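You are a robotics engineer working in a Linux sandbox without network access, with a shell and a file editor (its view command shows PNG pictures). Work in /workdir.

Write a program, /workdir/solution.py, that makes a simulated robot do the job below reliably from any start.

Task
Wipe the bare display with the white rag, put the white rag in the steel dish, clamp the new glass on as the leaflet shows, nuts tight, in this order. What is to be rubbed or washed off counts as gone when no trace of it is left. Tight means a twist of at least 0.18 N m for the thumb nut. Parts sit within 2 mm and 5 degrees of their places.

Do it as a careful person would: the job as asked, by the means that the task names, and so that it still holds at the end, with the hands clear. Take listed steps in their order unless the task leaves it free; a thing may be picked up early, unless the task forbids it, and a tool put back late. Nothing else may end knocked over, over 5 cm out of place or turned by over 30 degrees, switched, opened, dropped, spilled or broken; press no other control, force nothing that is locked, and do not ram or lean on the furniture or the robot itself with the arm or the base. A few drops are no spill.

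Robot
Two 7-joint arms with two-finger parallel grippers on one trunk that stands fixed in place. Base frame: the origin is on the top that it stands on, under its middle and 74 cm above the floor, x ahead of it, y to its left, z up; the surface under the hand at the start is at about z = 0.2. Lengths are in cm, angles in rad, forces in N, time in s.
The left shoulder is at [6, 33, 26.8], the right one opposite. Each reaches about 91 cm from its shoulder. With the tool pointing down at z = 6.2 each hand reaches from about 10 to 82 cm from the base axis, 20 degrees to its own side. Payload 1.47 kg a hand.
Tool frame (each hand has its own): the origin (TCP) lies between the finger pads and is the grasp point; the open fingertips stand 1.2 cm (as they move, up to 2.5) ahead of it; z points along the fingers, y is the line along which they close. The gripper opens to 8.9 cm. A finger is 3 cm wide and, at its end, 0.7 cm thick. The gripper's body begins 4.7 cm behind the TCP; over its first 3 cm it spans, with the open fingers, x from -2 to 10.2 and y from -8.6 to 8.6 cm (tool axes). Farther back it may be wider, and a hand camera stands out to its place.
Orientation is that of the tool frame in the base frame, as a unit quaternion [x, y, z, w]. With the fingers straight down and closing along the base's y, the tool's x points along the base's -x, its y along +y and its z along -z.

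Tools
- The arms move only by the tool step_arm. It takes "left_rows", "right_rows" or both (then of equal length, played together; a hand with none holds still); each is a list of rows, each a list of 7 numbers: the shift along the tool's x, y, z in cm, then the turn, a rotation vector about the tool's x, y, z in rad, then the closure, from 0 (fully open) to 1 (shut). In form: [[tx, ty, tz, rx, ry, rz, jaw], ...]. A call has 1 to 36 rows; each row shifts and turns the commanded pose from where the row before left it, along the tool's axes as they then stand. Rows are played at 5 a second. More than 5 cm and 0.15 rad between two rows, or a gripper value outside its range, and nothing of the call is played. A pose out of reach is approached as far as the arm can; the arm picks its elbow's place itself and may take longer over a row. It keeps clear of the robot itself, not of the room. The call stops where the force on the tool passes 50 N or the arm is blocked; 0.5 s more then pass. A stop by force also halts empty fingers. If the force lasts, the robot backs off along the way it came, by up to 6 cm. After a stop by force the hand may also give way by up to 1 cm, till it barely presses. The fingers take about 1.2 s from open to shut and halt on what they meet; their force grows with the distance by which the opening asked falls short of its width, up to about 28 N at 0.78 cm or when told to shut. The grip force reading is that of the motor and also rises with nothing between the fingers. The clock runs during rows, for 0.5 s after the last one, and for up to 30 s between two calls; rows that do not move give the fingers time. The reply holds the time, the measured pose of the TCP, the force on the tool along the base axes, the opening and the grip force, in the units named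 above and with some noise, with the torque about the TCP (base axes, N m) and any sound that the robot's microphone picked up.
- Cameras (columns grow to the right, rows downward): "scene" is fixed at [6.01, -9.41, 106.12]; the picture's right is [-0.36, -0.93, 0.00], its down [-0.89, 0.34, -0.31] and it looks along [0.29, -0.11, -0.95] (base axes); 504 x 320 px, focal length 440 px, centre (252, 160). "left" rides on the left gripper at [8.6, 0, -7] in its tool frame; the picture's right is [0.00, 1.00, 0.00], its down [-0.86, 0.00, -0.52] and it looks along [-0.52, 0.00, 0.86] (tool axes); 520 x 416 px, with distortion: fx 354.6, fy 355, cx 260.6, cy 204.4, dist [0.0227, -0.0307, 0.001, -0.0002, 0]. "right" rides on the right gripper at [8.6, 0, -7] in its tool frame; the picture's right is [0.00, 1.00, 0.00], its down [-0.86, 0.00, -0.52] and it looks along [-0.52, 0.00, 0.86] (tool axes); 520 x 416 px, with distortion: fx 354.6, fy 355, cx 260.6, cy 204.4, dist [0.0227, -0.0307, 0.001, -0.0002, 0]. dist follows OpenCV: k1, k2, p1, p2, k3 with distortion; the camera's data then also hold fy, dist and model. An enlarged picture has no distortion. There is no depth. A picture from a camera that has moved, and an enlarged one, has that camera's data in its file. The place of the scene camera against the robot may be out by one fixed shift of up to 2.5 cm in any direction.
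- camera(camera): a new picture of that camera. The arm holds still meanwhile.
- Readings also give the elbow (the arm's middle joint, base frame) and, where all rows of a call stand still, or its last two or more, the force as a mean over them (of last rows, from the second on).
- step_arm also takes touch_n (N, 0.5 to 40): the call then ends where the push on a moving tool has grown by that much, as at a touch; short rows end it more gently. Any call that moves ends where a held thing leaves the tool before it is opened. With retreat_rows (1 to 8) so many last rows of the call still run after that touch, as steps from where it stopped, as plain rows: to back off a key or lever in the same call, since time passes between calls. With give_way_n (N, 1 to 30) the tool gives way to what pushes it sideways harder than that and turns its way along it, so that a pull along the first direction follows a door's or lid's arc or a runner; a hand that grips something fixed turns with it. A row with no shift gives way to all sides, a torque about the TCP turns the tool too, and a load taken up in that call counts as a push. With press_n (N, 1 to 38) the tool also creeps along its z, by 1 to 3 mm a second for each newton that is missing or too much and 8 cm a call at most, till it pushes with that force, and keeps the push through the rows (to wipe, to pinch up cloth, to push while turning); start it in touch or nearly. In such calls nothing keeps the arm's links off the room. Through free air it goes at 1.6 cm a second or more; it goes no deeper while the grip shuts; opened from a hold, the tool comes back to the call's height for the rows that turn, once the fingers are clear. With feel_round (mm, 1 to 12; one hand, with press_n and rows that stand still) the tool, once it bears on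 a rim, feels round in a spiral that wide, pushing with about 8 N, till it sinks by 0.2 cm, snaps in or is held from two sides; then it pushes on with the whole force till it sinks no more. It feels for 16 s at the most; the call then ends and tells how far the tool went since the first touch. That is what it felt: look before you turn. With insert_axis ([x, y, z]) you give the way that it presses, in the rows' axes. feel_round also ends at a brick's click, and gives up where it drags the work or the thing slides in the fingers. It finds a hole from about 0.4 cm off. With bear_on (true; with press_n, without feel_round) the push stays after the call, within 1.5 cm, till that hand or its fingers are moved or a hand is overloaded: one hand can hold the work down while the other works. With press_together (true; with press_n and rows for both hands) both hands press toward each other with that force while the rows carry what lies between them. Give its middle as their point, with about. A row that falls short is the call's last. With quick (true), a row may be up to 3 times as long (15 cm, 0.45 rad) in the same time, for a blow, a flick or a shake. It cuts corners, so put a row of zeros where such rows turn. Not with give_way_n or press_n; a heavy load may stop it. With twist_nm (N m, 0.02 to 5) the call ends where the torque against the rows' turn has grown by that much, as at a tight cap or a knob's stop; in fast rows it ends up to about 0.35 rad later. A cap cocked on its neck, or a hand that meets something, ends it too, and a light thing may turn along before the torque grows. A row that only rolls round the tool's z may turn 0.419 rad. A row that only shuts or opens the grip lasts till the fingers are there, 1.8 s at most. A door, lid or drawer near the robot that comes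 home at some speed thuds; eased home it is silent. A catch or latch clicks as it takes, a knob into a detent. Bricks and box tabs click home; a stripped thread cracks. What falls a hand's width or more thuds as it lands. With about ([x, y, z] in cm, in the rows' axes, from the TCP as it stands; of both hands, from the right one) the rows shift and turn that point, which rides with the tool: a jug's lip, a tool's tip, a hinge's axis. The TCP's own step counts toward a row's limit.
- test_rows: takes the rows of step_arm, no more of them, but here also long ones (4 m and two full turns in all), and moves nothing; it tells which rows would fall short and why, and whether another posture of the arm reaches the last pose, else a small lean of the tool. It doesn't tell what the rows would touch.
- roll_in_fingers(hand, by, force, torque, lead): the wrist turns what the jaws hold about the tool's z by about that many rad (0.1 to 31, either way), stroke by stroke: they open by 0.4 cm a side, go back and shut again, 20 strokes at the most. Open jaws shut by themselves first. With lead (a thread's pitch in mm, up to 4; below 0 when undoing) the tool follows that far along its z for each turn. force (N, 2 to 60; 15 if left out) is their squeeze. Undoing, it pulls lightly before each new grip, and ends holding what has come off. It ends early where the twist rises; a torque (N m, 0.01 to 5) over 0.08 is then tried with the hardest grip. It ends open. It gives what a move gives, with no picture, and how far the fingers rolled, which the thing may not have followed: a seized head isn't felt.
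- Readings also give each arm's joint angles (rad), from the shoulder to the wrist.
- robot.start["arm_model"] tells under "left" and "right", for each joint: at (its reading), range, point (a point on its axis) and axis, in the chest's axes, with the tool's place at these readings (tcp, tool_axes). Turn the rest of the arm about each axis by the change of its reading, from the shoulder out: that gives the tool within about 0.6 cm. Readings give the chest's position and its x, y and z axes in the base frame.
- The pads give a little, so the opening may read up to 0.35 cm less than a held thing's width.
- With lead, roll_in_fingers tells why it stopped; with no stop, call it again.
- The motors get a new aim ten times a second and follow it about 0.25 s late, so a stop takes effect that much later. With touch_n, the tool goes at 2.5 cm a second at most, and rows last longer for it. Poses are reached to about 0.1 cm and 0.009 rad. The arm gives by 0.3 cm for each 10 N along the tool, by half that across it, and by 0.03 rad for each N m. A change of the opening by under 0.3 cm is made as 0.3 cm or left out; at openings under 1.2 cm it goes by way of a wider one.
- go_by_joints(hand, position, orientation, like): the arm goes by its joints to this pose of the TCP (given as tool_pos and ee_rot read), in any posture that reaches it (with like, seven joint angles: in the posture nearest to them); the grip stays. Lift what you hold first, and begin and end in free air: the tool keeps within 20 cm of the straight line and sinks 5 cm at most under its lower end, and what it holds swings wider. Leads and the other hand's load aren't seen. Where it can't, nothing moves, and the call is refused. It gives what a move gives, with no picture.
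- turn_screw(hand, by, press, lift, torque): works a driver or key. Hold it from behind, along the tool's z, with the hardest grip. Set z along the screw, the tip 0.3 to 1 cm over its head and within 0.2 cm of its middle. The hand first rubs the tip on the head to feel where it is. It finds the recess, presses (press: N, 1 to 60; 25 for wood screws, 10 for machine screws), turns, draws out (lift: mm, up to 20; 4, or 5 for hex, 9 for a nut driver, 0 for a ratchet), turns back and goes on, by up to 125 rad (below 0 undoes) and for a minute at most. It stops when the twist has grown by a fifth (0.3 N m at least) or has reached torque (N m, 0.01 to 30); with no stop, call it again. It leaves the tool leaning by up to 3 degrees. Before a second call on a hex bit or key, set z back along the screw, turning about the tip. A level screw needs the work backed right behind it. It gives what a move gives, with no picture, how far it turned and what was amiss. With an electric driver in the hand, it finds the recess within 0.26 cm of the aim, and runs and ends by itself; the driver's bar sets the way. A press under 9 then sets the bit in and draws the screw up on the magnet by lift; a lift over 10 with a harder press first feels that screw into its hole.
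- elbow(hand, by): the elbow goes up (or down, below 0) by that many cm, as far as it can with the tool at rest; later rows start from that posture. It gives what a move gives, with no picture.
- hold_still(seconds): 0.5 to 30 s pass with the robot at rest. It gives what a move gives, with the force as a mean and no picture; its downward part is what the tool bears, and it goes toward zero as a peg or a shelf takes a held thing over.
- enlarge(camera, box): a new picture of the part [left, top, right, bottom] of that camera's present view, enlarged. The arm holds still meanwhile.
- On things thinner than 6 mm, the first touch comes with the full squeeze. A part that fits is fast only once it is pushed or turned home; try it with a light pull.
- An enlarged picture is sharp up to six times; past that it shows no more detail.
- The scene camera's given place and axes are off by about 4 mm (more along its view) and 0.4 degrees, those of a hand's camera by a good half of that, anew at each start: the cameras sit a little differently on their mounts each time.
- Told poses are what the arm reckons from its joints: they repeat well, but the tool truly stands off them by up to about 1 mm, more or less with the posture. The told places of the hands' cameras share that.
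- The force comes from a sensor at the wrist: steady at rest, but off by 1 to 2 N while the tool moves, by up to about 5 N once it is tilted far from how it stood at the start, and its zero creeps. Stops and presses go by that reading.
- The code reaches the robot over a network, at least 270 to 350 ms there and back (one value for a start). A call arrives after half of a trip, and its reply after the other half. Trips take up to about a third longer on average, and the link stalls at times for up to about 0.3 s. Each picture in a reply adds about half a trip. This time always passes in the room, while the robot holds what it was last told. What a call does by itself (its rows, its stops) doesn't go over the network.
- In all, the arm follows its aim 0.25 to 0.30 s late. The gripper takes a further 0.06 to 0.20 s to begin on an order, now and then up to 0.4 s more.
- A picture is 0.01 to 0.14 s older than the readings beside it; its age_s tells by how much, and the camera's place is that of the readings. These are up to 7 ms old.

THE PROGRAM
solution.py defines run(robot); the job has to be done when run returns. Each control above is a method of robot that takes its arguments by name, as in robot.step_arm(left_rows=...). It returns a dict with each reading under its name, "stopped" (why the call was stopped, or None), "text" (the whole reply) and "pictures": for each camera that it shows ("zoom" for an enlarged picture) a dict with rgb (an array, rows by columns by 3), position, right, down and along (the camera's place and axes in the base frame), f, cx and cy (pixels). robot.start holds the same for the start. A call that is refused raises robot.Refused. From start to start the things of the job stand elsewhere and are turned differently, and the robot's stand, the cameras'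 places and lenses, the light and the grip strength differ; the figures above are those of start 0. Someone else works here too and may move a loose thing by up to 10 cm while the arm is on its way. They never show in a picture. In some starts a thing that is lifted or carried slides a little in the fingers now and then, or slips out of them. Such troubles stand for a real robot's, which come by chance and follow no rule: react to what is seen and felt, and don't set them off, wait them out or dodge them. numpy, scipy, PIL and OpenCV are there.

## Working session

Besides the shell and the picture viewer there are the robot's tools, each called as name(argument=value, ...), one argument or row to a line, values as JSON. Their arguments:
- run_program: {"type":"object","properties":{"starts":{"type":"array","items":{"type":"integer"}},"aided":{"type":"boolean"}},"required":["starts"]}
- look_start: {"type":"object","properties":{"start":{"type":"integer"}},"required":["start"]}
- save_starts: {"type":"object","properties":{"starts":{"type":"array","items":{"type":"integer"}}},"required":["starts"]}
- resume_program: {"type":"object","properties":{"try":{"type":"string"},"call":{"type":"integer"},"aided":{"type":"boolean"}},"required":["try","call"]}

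Start 0 reads:
time: 0.0
left_tool_pos: [46.29, -1.8, 26.7]
left_ee_rot: [0.0, 1.0, 0.0, 0.0]
left_wrist_force: [0.0, 0.0, 0.0]
left_wrist_torque: [0.0, 0.0, 0.0]
left_width: 8.88
left_grasp_force: 0.1
left_joint angles: [0.436, 0.197, 0.307, 1.696, -0.063, 1.258, -2.384]
left_elbow: [15.0, 27.11, 54.59]
right_tool_pos: [35.65, -53.26, 32.26]
right_ee_rot: [0.0, 1.0, 0.0, 0.0]
right_wrist_force: [0.0, 0.0, 0.0]
right_wrist_torque: [0.0, 0.0, 0.0]
right_width: 8.88
right_grasp_force: 0.1
right_joint angles: [-0.956, -0.428, 0.286, 2.166, 0.12, 1.389, 2.426]
right_elbow: [2.81, -25.89, 55.51]
chest position: [0.0, 0.0, 26.8]
chest axes: [[1.0, -0.0004, 0.0], [0.0004, 1.0, 0.0], [0.0, 0.0, 1.0]]
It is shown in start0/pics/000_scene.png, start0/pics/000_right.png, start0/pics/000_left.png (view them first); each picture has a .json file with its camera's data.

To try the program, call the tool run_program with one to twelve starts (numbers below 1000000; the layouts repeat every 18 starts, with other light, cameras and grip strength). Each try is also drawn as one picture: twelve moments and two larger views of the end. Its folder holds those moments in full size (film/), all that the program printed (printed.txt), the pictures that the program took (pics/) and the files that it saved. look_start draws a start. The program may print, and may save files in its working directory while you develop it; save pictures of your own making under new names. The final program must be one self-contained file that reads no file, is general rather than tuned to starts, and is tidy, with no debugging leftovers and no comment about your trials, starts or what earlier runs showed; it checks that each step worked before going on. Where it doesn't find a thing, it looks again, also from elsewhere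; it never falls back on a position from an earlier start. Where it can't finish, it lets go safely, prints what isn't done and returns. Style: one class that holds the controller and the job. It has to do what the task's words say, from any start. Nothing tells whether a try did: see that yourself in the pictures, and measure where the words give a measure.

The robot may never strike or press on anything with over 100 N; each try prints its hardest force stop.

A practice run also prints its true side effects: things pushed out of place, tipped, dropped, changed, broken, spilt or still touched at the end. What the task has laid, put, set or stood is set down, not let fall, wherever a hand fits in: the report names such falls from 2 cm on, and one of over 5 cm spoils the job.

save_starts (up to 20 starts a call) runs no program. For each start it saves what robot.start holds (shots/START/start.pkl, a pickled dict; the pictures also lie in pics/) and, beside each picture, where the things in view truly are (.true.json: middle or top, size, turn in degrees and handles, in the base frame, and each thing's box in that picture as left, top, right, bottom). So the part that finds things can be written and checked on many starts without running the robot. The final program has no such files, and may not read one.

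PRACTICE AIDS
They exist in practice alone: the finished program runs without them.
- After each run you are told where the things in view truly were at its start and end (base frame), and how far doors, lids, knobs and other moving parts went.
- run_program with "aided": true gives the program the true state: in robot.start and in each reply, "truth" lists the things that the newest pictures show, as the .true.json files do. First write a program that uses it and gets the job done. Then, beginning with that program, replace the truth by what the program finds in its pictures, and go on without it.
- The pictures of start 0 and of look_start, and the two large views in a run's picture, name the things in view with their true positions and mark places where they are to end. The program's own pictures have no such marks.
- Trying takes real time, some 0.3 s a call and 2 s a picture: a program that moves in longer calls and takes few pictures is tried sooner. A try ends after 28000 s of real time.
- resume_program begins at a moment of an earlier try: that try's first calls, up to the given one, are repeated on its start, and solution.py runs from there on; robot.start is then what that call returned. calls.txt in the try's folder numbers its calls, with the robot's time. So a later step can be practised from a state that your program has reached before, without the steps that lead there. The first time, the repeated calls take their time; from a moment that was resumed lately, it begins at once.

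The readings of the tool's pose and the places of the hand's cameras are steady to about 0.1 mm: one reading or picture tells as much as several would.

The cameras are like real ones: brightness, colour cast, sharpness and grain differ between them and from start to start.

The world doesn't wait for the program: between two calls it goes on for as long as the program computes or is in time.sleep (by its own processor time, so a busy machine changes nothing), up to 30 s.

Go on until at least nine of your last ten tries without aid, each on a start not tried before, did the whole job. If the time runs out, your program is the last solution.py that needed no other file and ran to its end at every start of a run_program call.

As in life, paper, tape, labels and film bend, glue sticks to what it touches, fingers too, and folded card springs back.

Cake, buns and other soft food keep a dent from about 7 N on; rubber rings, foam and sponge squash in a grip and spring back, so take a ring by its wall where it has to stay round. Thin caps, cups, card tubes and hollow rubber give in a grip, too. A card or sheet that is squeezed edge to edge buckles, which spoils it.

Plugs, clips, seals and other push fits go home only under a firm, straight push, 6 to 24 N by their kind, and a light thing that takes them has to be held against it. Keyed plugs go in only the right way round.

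```bash
cd /workdir; ls -laR . | head -50; cat start0/pics/*.json; nproc; free -g; python3 -c "import numpy, scipy, cv2, PIL; print(numpy.__version__, scipy.__version__, cv2.__version__, PIL.__version__)"; pip list 2>/dev/null
```

```text
.:
total 16
drwxr-xr-x  4 agent agent 4096 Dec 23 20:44 .
drwxr-xr-x 22 root  root  4096 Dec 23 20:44 ..
drwxr-xr-x  2 agent agent 4096 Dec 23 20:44 pics
drwxr-xr-x  3 agent agent 4096 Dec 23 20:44 start0

./pics:
total 8
drwxr-xr-x 2 agent agent 4096 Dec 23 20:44 .
drwxr-xr-x 4 agent agent 4096 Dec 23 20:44 ..

./start0:
total 12
drwxr-xr-x 3 agent agent 4096 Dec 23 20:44 .
drwxr-xr-x 4 agent agent 4096 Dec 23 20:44 ..
drwxr-xr-x 2 agent agent 4096 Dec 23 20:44 pics

./start0/pics:
total 788
drwxr-xr-x 2 agent agent   4096 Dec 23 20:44 .
drwxr-xr-x 3 agent agent   4096 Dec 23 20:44 ..
-rw-r--r-- 1 agent agent    271 Jan  1  1970 000_left.json
-rw-r--r-- 1 agent agent 266024 Jan  1  1970 000_left.png
-rw-r--r-- 1 agent agent    270 Jan  1  1970 000_right.json
-rw-r--r-- 1 agent agent 269934 Jan  1  1970 000_right.png
-rw-r--r-- 1 agent agent    195 Jan  1  1970 000_scene.json
-rw-r--r-- 1 agent agent 247115 Jan  1  1970 000_scene.png
{"position": [37.78, -1.78, 33.77], "right": [-0.0005, 1.0, 0.0018], "down": [0.8563, -0.0005, 0.5164], "along": [0.5164, 0.0018, -0.8563], "f": 354.6, "cx": 260.6, "cy": 204.4, "fy": 355.0, "dist": [0.0227, -0.0307, 0.001, -0.0002, 0], "model": "radial", "age_s": 0.035}{"position": [26.97, -53.29, 39.3], "right": [0.0006, 1.0, 0.0012], "down": [0.8566, -0.0012, 0.5159], "along": [0.5159, 0.0008, -0.8566], "f": 354.6, "cx": 260.6, "cy": 204.4, "fy": 355.0, "dist": [0.0227, -0.0307, 0.001, -0.0002, 0], "model": "radial", "age_s": 0.042}{"position": [6.01, -9.41, 106.12], "right": [-0.356, -0.9345, 0.0], "down":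 [-0.8875, 0.3381, -0.3131], "along": [0.2926, -0.1115, -0.9497], "f": 439.6, "cx": 252.0, "cy": 160.0, "age_s": 0.128}2
               total        used        free      shared  buff/cache   available
Mem:               3           0           3           0           0           3
Swap:              0           0           0
2.3.5 1.16.1 4.12.0 12.3.0
```

View /workdir/start0/pics/000_scene.png

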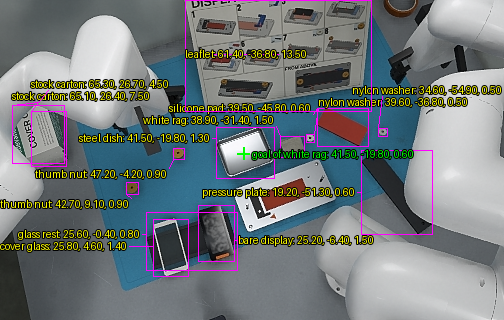

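View /workdir/start0/pics/000_left.png

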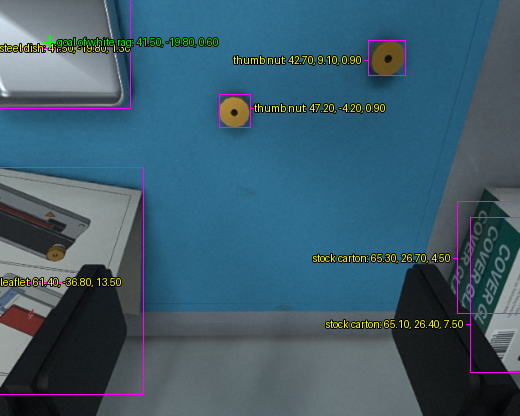

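View /workdir/start0/pics/000_right.png

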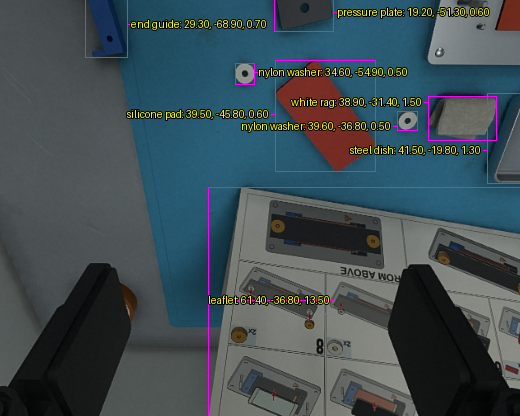

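save_starts(
  starts=[0,1,2,3,4,5,6,7,8,9,10,11,12,13,14,15,16,17],
)

```text
shots/0: start.pkl, pics/000_scene.true.json, pics/000_right.true.json, pics/000_left.true.json
shots/1: start.pkl, pics/000_scene.true.json, pics/000_right.true.json, pics/000_left.true.json
shots/2: start.pkl, pics/000_scene.true.json, pics/000_right.true.json, pics/000_left.true.json
shots/3: start.pkl, pics/000_scene.true.json, pics/000_right.true.json, pics/000_left.true.json
shots/4: start.pkl, pics/000_scene.true.json, pics/000_right.true.json, pics/000_left.true.json
shots/5: start.pkl, pics/000_scene.true.json, pics/000_right.true.json, pics/000_left.true.json
shots/6: start.pkl, pics/000_scene.true.json, pics/000_right.true.json, pics/000_left.true.json
shots/7: start.pkl, pics/000_scene.true.json, pics/000_right.true.json, pics/000_left.true.json
shots/8: start.pkl, pics/000_scene.true.json, pics/000_right.true.json, pics/000_left.true.json
shots/9: start.pkl, pics/000_scene.true.json, pics/000_right.true.json, pics/000_left.true.json
shots/10: start.pkl, pics/000_scene.true.json, pics/000_right.true.json, pics/000_left.true.json
shots/11: start.pkl, pics/000_scene.true.json, pics/000_right.true.json, pics/000_left.true.json
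shots/12: start.pkl, pics/000_scene.true.json, pics/000_right.true.json, pics/000_left.true.json
shots/13: start.pkl, pics/000_scene.true.json, pics/000_right.true.json, pics/000_left.true.json
shots/14: start.pkl, pics/000_scene.true.json, pics/000_right.true.json, pics/000_left.true.json
shots/15: start.pkl, pics/000_scene.true.json, pics/000_right.true.json, pics/000_left.true.json
shots/16: start.pkl, pics/000_scene.true.json, pics/000_right.true.json, pics/000_left.true.json
shots/17: start.pkl, pics/000_scene.true.json, pics/000_right.true.json, pics/000_left.true.json
```

```bash
cd /workdir; cat > solution.py <<'EOF'
import numpy as np, cv2
def run(robot):
    print({k:(v if k!='pictures' else list(v)) for k,v in robot.start.items()})
    for box in ([180,0,380,127],[185,0,285,63],[275,0,375,63],[185,45,285,108],[275,45,375,108],[220,150,350,240],[140,195,250,285],[270,100,450,240]):
        r=robot.enlarge(camera='scene',box=box)
        print(r['text'])
        print({k:(v.shape if k=='rgb' else v) for k,v in r['pictures']['zoom'].items()})
EOF
```

```text
(no output)
```

run_program(
  starts=[0],
  aided=true,
)

```text
start 0: the program ran to its end; ended at 4 s after 8 calls; force stops 0; side effects: none; picture: runs/002_start0/film.png
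truly, at the start (base frame, cm): white rag middle [38.9, -31.4, 1.5], its own corners [[40.5, -28.7, 2.2], [41.4, -29.4, 1.6], [41.2, -29.4, 1.0], [39.9, -29.1, 0.5]], 31% lying open; bare display middle [25.2, -6.4, 1.5], turned -3.0 degrees; dish top [41.5, -19.8, 0.6], turned -90.0 degrees; end guide middle [29.3, -68.9, 0.7], turned 98.0 degrees; cover glass middle [25.8, 4.6, 1.4], turned -3.0 degrees; silicone pad middle [39.5, -45.8, 0.6], turned 40.0 degrees; pressure plate middle [19.2, -51.3, 0.6], turned 13.0 degrees; nylon washer middle [39.6, -36.8, 0.5], turned -12.0 degrees; nylon washer middle [34.6, -54.9, 0.5], turned 113.0 degrees; thumb nut middle [47.2, -4.2, 0.9], turned 62.0 degrees; thumb nut middle [42.7, 9.1, 0.9], turned -75.0 degrees; steel dish middle [41.5, -19.8, 1.3], turned -90.0 degrees; glass rest middle [25.6, -0.4, 0.8], turned -93.0 degrees; leaflet middle [61.4, -36.8, 13.5], turned -101.0 degrees; stock carton middle [65.1, 26.4, 7.5], turned 3.0 degrees; stock carton middle [65.3, 26.7, 4.5], turned 0.0 degrees
truly, at the end (base frame, cm): white rag middle [38.9, -31.4, 1.5], its own corners [[40.5, -28.7, 2.2], [41.4, -29.4, 1.6], [41.2, -29.4, 1.0], [39.9, -29.1, 0.5]], 31% lying open; bare display middle [25.2, -6.4, 1.5], turned -3.0 degrees; dish top [41.5, -19.8, 0.6], turned -90.0 degrees; end guide middle [29.3, -68.9, 0.7], turned 98.0 degrees; cover glass middle [25.8, 4.6, 1.4], turned -3.0 degrees; silicone pad middle [39.5, -45.8, 0.6], turned 40.0 degrees; pressure plate middle [19.2, -51.3, 0.6], turned 13.0 degrees; nylon washer middle [39.6, -36.8, 0.5], turned -12.0 degrees; nylon washer middle [34.6, -54.9, 0.5], turned 113.0 degrees; thumb nut middle [47.2, -4.2, 0.9], turned 62.0 degrees; thumb nut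 middle [42.7, 9.1, 0.9], turned -75.0 degrees; steel dish middle [41.5, -19.8, 1.3], turned -90.0 degrees; glass rest middle [25.6, -0.4, 0.8], turned -93.0 degrees; leaflet middle [61.4, -36.8, 13.5], turned -101.0 degrees; stock carton middle [65.1, 26.4, 7.5], turned 3.0 degrees; stock carton middle [65.3, 26.7, 4.5], turned 0.0 degrees
'tool_axes': [[-1.0, 0.0, -0.0002], [0.0, 1.0, 0.0], [0.0002, 0.0, -1.0]]}}}
2.52 times; it has an f, cx and cy of its own
{'position': array([  6.01,  -9.41, 106.12]), 'right': array([-0.356 , -0.9345,  0.    ]), 'down': array([-0.8875,  0.3381, -0.3131]), 'along': array([ 0.2926, -0.1115, -0.9497]), 'f': 1107.6, 'cx': 181.4, 'cy': 403.1, 'age_s': 0.099, 'rgb': (320, 504, 3)}
5.04 times; it has an f, cx and cy of its own
{'position': array([  6.01,  -9.41, 106.12]), 'right': array([-0.356 , -0.9345,  0.    ]), 'down': array([-0.8875,  0.3381, -0.3131]), 'along': array([ 0.2926, -0.1115, -0.9497]), 'f': 2215.6, 'cx': 337.7, 'cy': 806.4, 'age_s': 0.125, 'rgb': (320, 504, 3)}
5.04 times; it has an f, cx and cy of its own
{'position': array([  6.01,  -9.41, 106.12]), 'right': array([-0.356 , -0.9345,  0.    ]), 'down': array([-0.8875,  0.3381, -0.3131]), 'along': array([ 0.2926, -0.1115, -0.9497]), 'f': 2215.6, 'cx': -115.9, 'cy': 806.4, 'age_s': 0.11, 'rgb': (320, 504, 3)}
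5.04 times; it has an f, cx and cy of its own
{'position': array([  6.01,  -9.41, 106.12]), 'right': array([-0.356 , -0.9345,  0.    ]), 'down': array([-0.8875,  0.3381, -0.3131]), 'along': array([ 0.2926, -0.1115, -0.9497]), 'f': 2215.6, 'cx': 337.7, 'cy': 580.8, 'age_s': 0.079, 'rgb': (320, 504, 3)}
5.04 times; it has an f, cx and cy of its own
{'position': array([  6.01,  -9.41, 106.12]), 'right': array([-0.356 , -0.9345,  0.    ]), 'down': array([-0.8875,  0.3381, -0.3131]), 'along': array([ 0.2926, -0.1115, -0.9497]), 'f': 2215.6, 'cx': -115.9, 'cy': 580.8, 'age_s': 0.088, 'rgb': (320, 504, 3)}
3.56 times; it has an f, cx and cy of its own
{'position': array([  6.01,  -9.41, 106.12]), 'right': array([-0.356 , -0.9345,  0.    ]), 'down': array([-0.8875,  0.3381, -0.3131]), 'along': array([ 0.2926, -0.1115, -0.9497]), 'f': 1563.0, 'cx': 134.7, 'cy': 35.6, 'age_s': 0.104, 'rgb': (320, 504, 3)}
3.56 times; it has an f, cx and cy of its own
{'position': array([  6.01,  -9.41, 106.12]), 'right': array([-0.356 , -0.9345,  0.    ]), 'down': array([-0.8875,  0.3381, -0.3131]), 'along': array([ 0.2926, -0.1115, -0.9497]), 'f': 1563.0, 'cx': 454.7, 'cy': -124.4, 'age_s': 0.089, 'rgb': (320, 504, 3)}
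2.29 times; it has an f, cx and cy of its own
{'position': array([  6.01,  -9.41, 106.12]), 'right': array([-0.356 , -0.9345,  0.    ]), 'down': array([-0.8875,  0.3381, -0.3131]), 'along': array([ 0.2926, -0.1115, -0.9497]), 'f': 1004.8, 'cx': 5.1, 'cy': 137.1, 'age_s': 0.085, 'rgb': (320, 504, 3)}
```

```bash
cd /workdir; ls -R runs | head -50; cat runs/002_start0/printed.txt | head -c 9000; echo; cat shots/0/pics/000_scene.true.json; cat runs/002_start0/calls.txt
```

```text
runs:
002_start0

runs/002_start0:
calls.txt
film
film.png
pics
printed.txt
solution.py

runs/002_start0/film:
00_0s.png
01_0s.png
02_0s.png
03_0s.png
04_0s.png
05_0s.png
06_4s.png
07_4s.png
08_4s.png
09_4s.png
10_4s.png
11_4s.png

runs/002_start0/pics:
000_left.json
000_left.png
000_right.json
000_right.png
000_scene.json
000_scene.png
001_zoom.json
001_zoom.png
002_zoom.json
002_zoom.png
003_zoom.json
003_zoom.png
004_zoom.json
004_zoom.png
005_zoom.json
005_zoom.png
006_zoom.json
006_zoom.png
007_zoom.json
007_zoom.png
008_zoom.json
008_zoom.png
{'stopped': None, 'text': 'time: 0.0\nleft_tool_pos: [46.29, -1.8, 26.7]\nleft_ee_rot: [0.0, 1.0, 0.0, 0.0]\nleft_wrist_force: [0.0, 0.0, 0.0]\nleft_wrist_torque: [0.0, 0.0, 0.0]\nleft_width: 8.88\nleft_grasp_force: 0.1\nleft_joint angles: [0.436, 0.197, 0.307, 1.696, -0.063, 1.258, -2.384]\nleft_elbow: [15.0, 27.11, 54.59]\nright_tool_pos: [35.65, -53.26, 32.26]\nright_ee_rot: [0.0, 1.0, 0.0, 0.0]\nright_wrist_force: [0.0, 0.0, 0.0]\nright_wrist_torque: [0.0, 0.0, 0.0]\nright_width: 8.88\nright_grasp_force: 0.1\nright_joint angles: [-0.956, -0.428, 0.286, 2.166, 0.12, 1.389, 2.426]\nright_elbow: [2.81, -25.89, 55.51]\nchest position: [0.0, 0.0, 26.8]\nchest axes: [[1.0, -0.0004, 0.0], [0.0004, 1.0, 0.0], [0.0, 0.0, 1.0]]', 'time': 0.0, 'left_tool_pos':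 [46.29, -1.8, 26.7], 'left_ee_rot': [0.0, 1.0, 0.0, 0.0], 'left_wrist_force': [0.0, 0.0, 0.0], 'left_wrist_torque': [0.0, 0.0, 0.0], 'left_width': 8.88, 'left_grasp_force': 0.1, 'left_joint angles': [0.436, 0.197, 0.307, 1.696, -0.063, 1.258, -2.384], 'left_elbow': [15.0, 27.11, 54.59], 'right_tool_pos': [35.65, -53.26, 32.26], 'right_ee_rot': [0.0, 1.0, 0.0, 0.0], 'right_wrist_force': [0.0, 0.0, 0.0], 'right_wrist_torque': [0.0, 0.0, 0.0], 'right_width': 8.88, 'right_grasp_force': 0.1, 'right_joint angles': [-0.956, -0.428, 0.286, 2.166, 0.12, 1.389, 2.426], 'right_elbow': [2.81, -25.89, 55.51], 'chest position': [0.0, 0.0, 26.8], 'chest axes': [[1.0, -0.0004, 0.0], [0.0004, 1.0, 0.0], [0.0, 0.0, 1.0]], 'truth': [{'name': 'white rag', 'centre': [38.9, -31.4, 1.5], 'corners': [[40.5, -33.9, 2.7], [41.4, -29.4, 1.6], [36.9, -28.8, 2.0], [37.0, -33.9, 1.8]], 'top_z': 2.7, 'own_corners': [[40.5, -28.7, 2.2], [41.4, -29.4, 1.6], [41.2, -29.4, 1.0], [39.9, -29.1, 0.5]], 'lies_open': 0.31}, {'name': 'bare display', 'centre': [25.2, -6.4, 1.5], 'size': [12.4, 5.7, 0.3], 'yaw': -3.0, 'tilt': 0, 'foot_top_z': [1.3, 1.6]}, {'name': 'dish', 'top': [41.5, -19.8, 0.6], 'size': [11.9, 9.4], 'yaw': -90.0}, {'name': 'end guide', 'centre': [29.3, -68.9, 0.7], 'size': [3.2, 6.8, 1.2], 'yaw': 98.0, 'tilt': 4, 'foot_top_z': [0.0, 1.5]}, {'name': 'cover glass', 'centre': [25.8, 4.6, 1.4], 'size': [12.4, 5.7, 0.2], 'yaw': -3.0, 'tilt': 0, 'foot_top_z': [1.3, 1.5]}, {'name': 'silicone pad', 'centre': [39.5, -45.8, 0.6], 'size': [12.2, 5.5, 0.7], 'yaw': 40.0, 'tilt': 0, 'foot_top_z': [0.2, 0.9]}, {'name': 'pressure plate', 'centre': [19.2, -51.3, 0.6], 'size': [22.0, 5.0, 0.8], 'yaw': 13.0, 'tilt': 1, 'foot_top_z': [0.0, 1.2]}, {'name': 'nylon washer', 'centre': [39.6, -36.8, 0.5], 'size': [2.0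, 2.0, 0.5], 'yaw': -12.0, 'tilt': 0, 'foot_top_z': [0.2, 0.7]}, {'name': 'nylon washer', 'centre': [34.6, -54.9, 0.5], 'size': [2.0, 2.0, 0.5], 'yaw': 113.0, 'tilt': 0, 'foot_top_z': [0.2, 0.7]}, {'name': 'thumb nut', 'centre': [47.2, -4.2, 0.9], 'size': [2.8, 2.8, 1.4], 'yaw': 62.0, 'tilt': 0, 'foot_top_z': [0.2, 1.6]}, {'name': 'thumb nut', 'centre': [42.7, 9.1, 0.9], 'size': [2.8, 2.8, 1.4], 'yaw': -75.0, 'tilt': 0, 'foot_top_z': [0.2, 1.6]}, {'name': 'steel dish', 'centre': [41.5, -19.8, 1.3], 'size': [12.5, 10.0, 2.2], 'yaw': -90.0, 'tilt': 0, 'foot_top_z': [0.2, 2.4]}, {'name': 'glass rest', 'centre': [25.6, -0.4, 0.8], 'size': [20.0, 7.8, 1.1], 'yaw': -93.0, 'tilt': 0, 'foot_top_z': [0.2, 1.3]}, {'name': 'leaflet', 'centre': [61.4, -36.8, 13.5], 'size': [42.0, 19.3, 26.5], 'yaw': -101.0, 'tilt': 0, 'foot_top_z': [0.2, 26.7]}, {'name': 'stock carton', 'centre': [65.1, 26.4, 7.5], 'size': [19.0, 10.0, 3.0], 'yaw': 3.0, 'tilt': 0, 'foot_top_z': [6.0, 9.0]}, {'name': 'stock carton', 'centre': [65.3, 26.7, 4.5], 'size': [19.0, 10.0, 3.0], 'yaw': 0.0, 'tilt': 0, 'foot_top_z': [3.0, 6.0]}], 'pictures': ['scene', 'right', 'left'], 'arm_model': {'left': {'at': [0.43563, 0.19705, 0.30718, 1.69559, -0.06301, 1.25856, -2.38395], 'range': [[-3.05433, 3.05433], [-2.02458, 2.05949], [-3.05433, 3.05433], [-0.05236, 3.15905], [-3.05433, 3.05433], [-1.65806, 3.10669], [-3.05433, 3.05433]], 'point': [[6.0, 33.0, 0.0], [6.0, 33.0, 0.0], [11.2, 30.58, 28.74], [14.98, 27.07, 27.76], [40.75, 3.42, 24.6], [40.75, 3.42, 24.6], [46.28, -1.79, 14.9]], 'axis': [[0.0, 0.0, -1.0], [0.4219, 0.9066, 0.0], [-0.1775, 0.0826, -0.9807], [0.671, 0.7391, -0.0592], [-0.6922, 0.653, 0.3072], [0.6864, 0.7272, 0.0007], [-0.0005, -0.0005, 1.0]], 'slides': [False, False, False, False, False, False, False],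 'tcp': [46.29, -1.78, -0.08], 'tool_axes': [[-1.0, -0.0012, -0.0005], [-0.0012, 1.0, 0.0005], [0.0005, 0.0005, -1.0]]}, 'right': {'at': [-0.95592, -0.42813, 0.28676, 2.1656, 0.1199, 1.38998, 2.42618], 'range': [[-3.05433, 3.05433], [-2.02458, 2.05949], [-3.05433, 3.05433], [-0.05236, 3.15905], [-3.05433, 3.05433], [-1.65806, 3.10669], [-3.05433, 3.05433]], 'point': [[6.0, -33.0, 0.0], [6.0, -33.0, 0.0], [-1.02, -23.06, 26.66], [2.84, -25.95, 28.75], [29.92, -48.26, 30.16], [29.92, -48.26, 30.16], [35.66, -53.24, 20.46]], 'axis': [[0.0, 0.0, 1.0], [0.8169, 0.5768, 0.0], [-0.2395, 0.3392, 0.9097], [0.6351, 0.7635, -0.1174], [0.7425, -0.6453, -0.1798], [0.656, 0.7548, 0.0001], [0.0002, 0.0, -1.0]], 'slides': [False, False, False, False, False, False, False], 'tcp': [35.66, -53.24, 5.48], 'tool_axes': [[-1.0, 0.0, -0.0002], [0.0, 1.0, 0.0], [0.0002, 0.0, -1.0]]}}}
2.52 times; it has an f, cx and cy of its own
{'position': array([  6.01,  -9.41, 106.12]), 'right': array([-0.356 , -0.9345,  0.    ]), 'down': array([-0.8875,  0.3381, -0.3131]), 'along': array([ 0.2926, -0.1115, -0.9497]), 'f': 1107.6, 'cx': 181.4, 'cy': 403.1, 'age_s': 0.099, 'rgb': (320, 504, 3)}
5.04 times; it has an f, cx and cy of its own
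{'position': array([  6.01,  -9.41, 106.12]), 'right': array([-0.356 , -0.9345,  0.    ]), 'down': array([-0.8875,  0.3381, -0.3131]), 'along': array([ 0.2926, -0.1115, -0.9497]), 'f': 2215.6, 'cx': 337.7, 'cy': 806.4, 'age_s': 0.125, 'rgb': (320, 504, 3)}
5.04 times; it has an f, cx and cy of its own
{'position': array([  6.01,  -9.41, 106.12]), 'right': array([-0.356 , -0.9345,  0.    ]), 'down': array([-0.8875,  0.3381, -0.3131]), 'along': array([ 0.2926, -0.1115, -0.9497]), 'f': 2215.6, 'cx': -115.9, 'cy': 806.4, 'age_s': 0.11, 'rgb': (320, 504, 3)}
5.04 times; it has an f, cx and cy of its own
{'position': array([  6.01,  -9.41, 106.12]), 'right': array([-0.356 , -0.9345,  0.    ]), 'down': array([-0.8875,  0.3381, -0.3131]), 'along': array([ 0.2926, -0.1115, -0.9497]), 'f': 2215.6, 'cx': 337.7, 'cy': 580.8, 'age_s': 0.079, 'rgb': (320, 504, 3)}
5.04 times; it has an f, cx and cy of its own
{'position': array([  6.01,  -9.41, 106.12]), 'right': array([-0.356 , -0.9345,  0.    ]), 'down': array([-0.8875,  0.3381, -0.3131]), 'along': array([ 0.2926, -0.1115, -0.9497]), 'f': 2215.6, 'cx': -115.9, 'cy': 580.8, 'age_s': 0.088, 'rgb': (320, 504, 3)}
3.56 times; it has an f, cx and cy of its own
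{'position': array([  6.01,  -9.41, 106.12]), 'right': array([-0.356 , -0.9345,  0.    ]), 'down': array([-0.8875,  0.3381, -0.3131]), 'along': array([ 0.2926, -0.1115, -0.9497]), 'f': 1563.0, 'cx': 134.7, 'cy': 35.6, 'age_s': 0.104, 'rgb': (320, 504, 3)}
3.56 times; it has an f, cx and cy of its own
{'position': array([  6.01,  -9.41, 106.12]), 'right': array([-0.356 , -0.9345,  0.    ]), 'down': array([-0.8875,  0.3381, -0.3131]), 'along': array([ 0.2926, -0.1115, -0.9497]), 'f': 1563.0, 'cx': 454.7, 'cy': -124.4, 'age_s': 0.089, 'rgb': (320, 504, 3)}
2.29 times; it has an f, cx and cy of its own
{'position': array([  6.01,  -9.41, 106.12]), 'right': array([-0.356 , -0.9345,  0.    ]), 'down': array([-0.8875,  0.3381, -0.3131]), 'along': array([ 0.2926, -0.1115, -0.9497]), 'f': 1004.8, 'cx': 5.1, 'cy': 137.1, 'age_s': 0.085, 'rgb': (320, 504, 3)}

{"time_s": 0.0, "things": [{"name": "white rag", "centre": [38.9, -31.4, 1.5], "corners": [[40.5, -33.9, 2.7], [41.4, -29.4, 1.6], [36.9, -28.8, 2.0], [37.0, -33.9, 1.8]], "top_z": 2.7, "own_corners": [[40.5, -28.7, 2.2], [41.4, -29.4, 1.6], [41.2, -29.4, 1.0], [39.9, -29.1, 0.5]], "lies_open": 0.31, "box": [280, 136, 304, 157]}, {"name": "bare display", "centre": [25.2, -6.4, 1.5], "size": [12.4, 5.7, 0.3], "yaw": -3.0, "tilt": 0, "foot_top_z": [1.3, 1.6], "box": [198, 205, 234, 261]}, {"name": "dish", "top": [41.5, -19.8, 0.6], "size": [11.9, 9.4], "yaw": -90.0}, {"name": "end guide", "centre": [29.3, -68.9, 0.7], "size": [3.2, 6.8, 1.2], "yaw": 98.0, "tilt": 4, "foot_top_z": [0.0, 1.5]}, {"name": "cover glass", "centre": [25.8, 4.6, 1.4], "size": [12.4, 5.7, 0.2], "yaw": -3.0, "tilt": 0, "foot_top_z": [1.3, 1.5], "box": [153, 219, 188, 276]}, {"name": "silicone pad", "centre": [39.5, -45.8, 0.6], "size": [12.2, 5.5, 0.7],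 "yaw": 40.0, "tilt": 0, "foot_top_z": [0.2, 0.9], "box": [317, 108, 368, 146]}, {"name": "pressure plate", "centre": [19.2, -51.3, 0.6], "size": [22.0, 5.0, 0.8], "yaw": 13.0, "tilt": 1, "foot_top_z": [0.0, 1.2], "box": [361, 150, 432, 234]}, {"name": "nylon washer", "centre": [39.6, -36.8, 0.5], "size": [2.0, 2.0, 0.5], "yaw": -12.0, "tilt": 0, "foot_top_z": [0.2, 0.7], "box": [306, 134, 314, 142]}, {"name": "nylon washer", "centre": [34.6, -54.9, 0.5], "size": [2.0, 2.0, 0.5], "yaw": 113.0, "tilt": 0, "foot_top_z": [0.2, 0.7], "box": [378, 128, 387, 136]}, {"name": "thumb nut", "centre": [47.2, -4.2, 0.9], "size": [2.8, 2.8, 1.4], "yaw": 62.0, "tilt": 0, "foot_top_z": [0.2, 1.6], "box": [173, 148, 184, 159]}, {"name": "thumb nut", "centre": [42.7, 9.1, 0.9], "size": [2.8, 2.8, 1.4], "yaw": -75.0, "tilt": 0, "foot_top_z": [0.2, 1.6], "box": [126, 182, 138, 194]}, {"name": "steel dish", "centre": [41.5, -19.8, 1.3], "size": [12.5, 10.0, 2.2], "yaw": -90.0, "tilt": 0, "foot_top_z": [0.2, 2.4], "box": [216, 127, 274, 178]}, {"name": "glass rest", "centre": [25.6, -0.4, 0.8], "size": [20.0, 7.8, 1.1], "yaw": -93.0, "tilt": 0, "foot_top_z": [0.2, 1.3], "box": [146, 212, 237, 270]}, {"name": "leaflet", "centre": [61.4, -36.8, 13.5], "size": [42.0, 19.3, 26.5], "yaw": -101.0, "tilt": 0, "foot_top_z": [0.2, 26.7], "box": [185, 0, 371, 111]}, {"name": "stock carton", "centre": [65.1, 26.4, 7.5], "size": [19.0, 10.0, 3.0], "yaw": 3.0, "tilt": 0, "foot_top_z": [6.0, 9.0], "box": [12, 105, 64, 163]}, {"name": "stock carton", "centre": [65.3, 26.7, 4.5], "size": [19.0, 10.0, 3.0], "yaw": 0.0, "tilt": 0, "foot_top_z": [3.0, 6.0], "box": [31, 111, 66, 166]}]}1 0.2 s enlarge
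2 0.7 s enlarge
3 1.1 s enlarge
4 1.6 s enlarge
5 2.1 s enlarge
6 2.6 s enlarge
7 3.1 s enlarge
8 3.5 s enlarge
```

View /workdir/runs/002_start0/film.png

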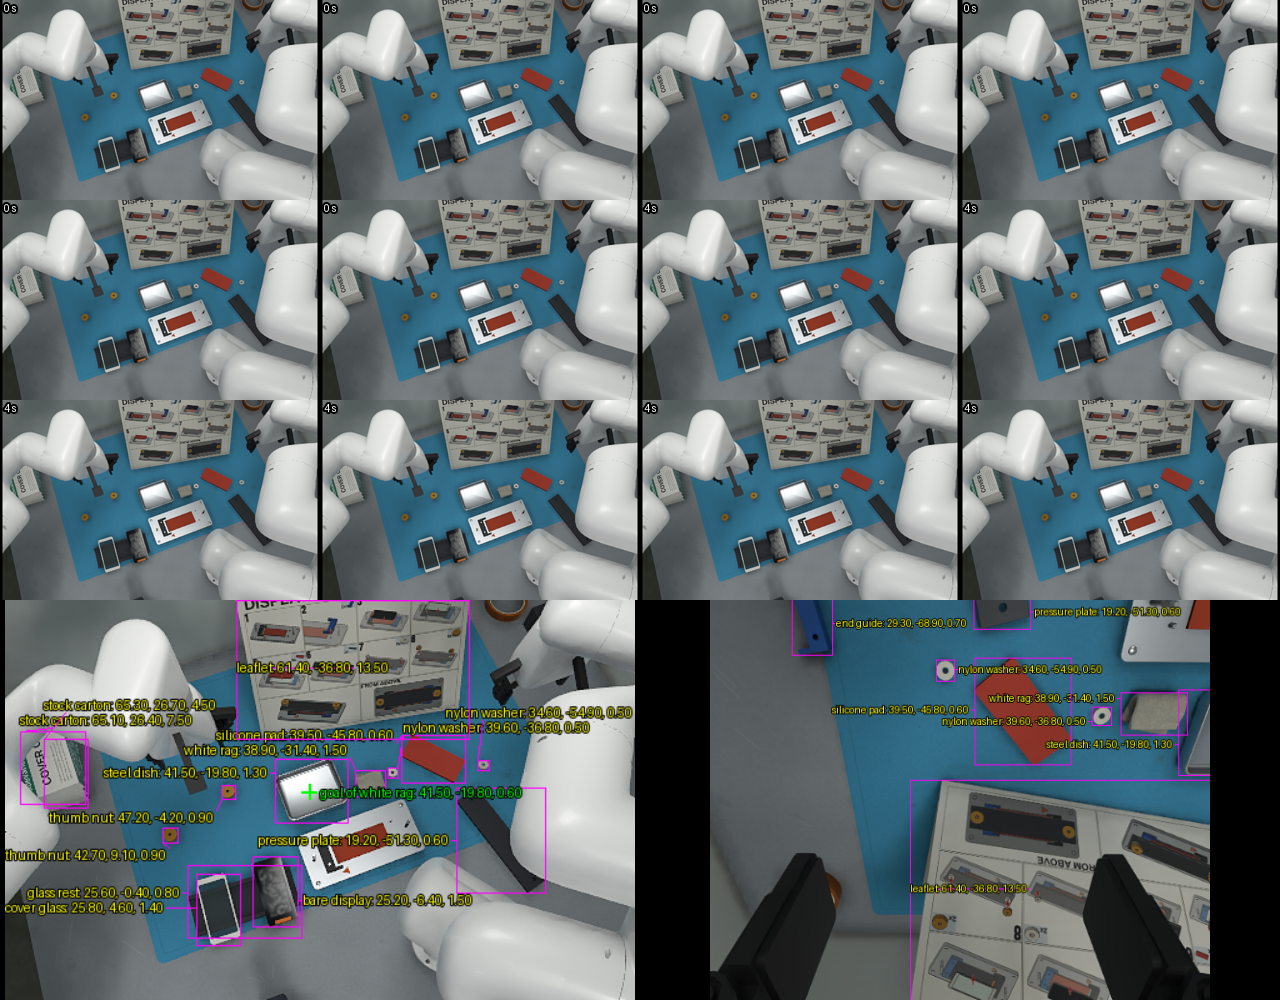

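```bash
cd /workdir; mkdir -p dev; cat > dev/mont.py <<'EOF'
import sys, cv2, numpy as np
def mont(files, cols, out, scale=1.0, label=True):
    ims=[cv2.imread(f) for f in files]
    ims=[cv2.resize(i,None,fx=scale,fy=scale,interpolation=cv2.INTER_CUBIC if scale>1 else cv2.INTER_AREA) for i in ims]
    h=max(i.shape[0] for i in ims); w=max(i.shape[1] for i in ims)
    rows=(len(ims)+cols-1)//cols
    M=np.zeros((rows*h,cols*w,3),np.uint8)
    for k,i in enumerate(ims):
        r,c=divmod(k,cols); M[r*h:r*h+i.shape[0],c*w:c*w+i.shape[1]]=i
        if label: cv2.putText(M,'/'.join(files[k].replace('pics/','').split('/')[-2:])[-30:],(c*w+2,r*h+12),0,0.4,(0,255,255),1)
    cv2.imwrite(out,M)
if __name__=='__main__':
    mont(sys.argv[4:],int(sys.argv[1]),sys.argv[3],float(sys.argv[2]))
EOF
python3 dev/mont.py 2 1.6 dev/m.png runs/002_start0/pics/00[2-5]_zoom.png; python3 dev/mont.py 2 1.6 dev/m2.png runs/002_start0/pics/00[1678]_zoom.png
```

```text
(no output)
```

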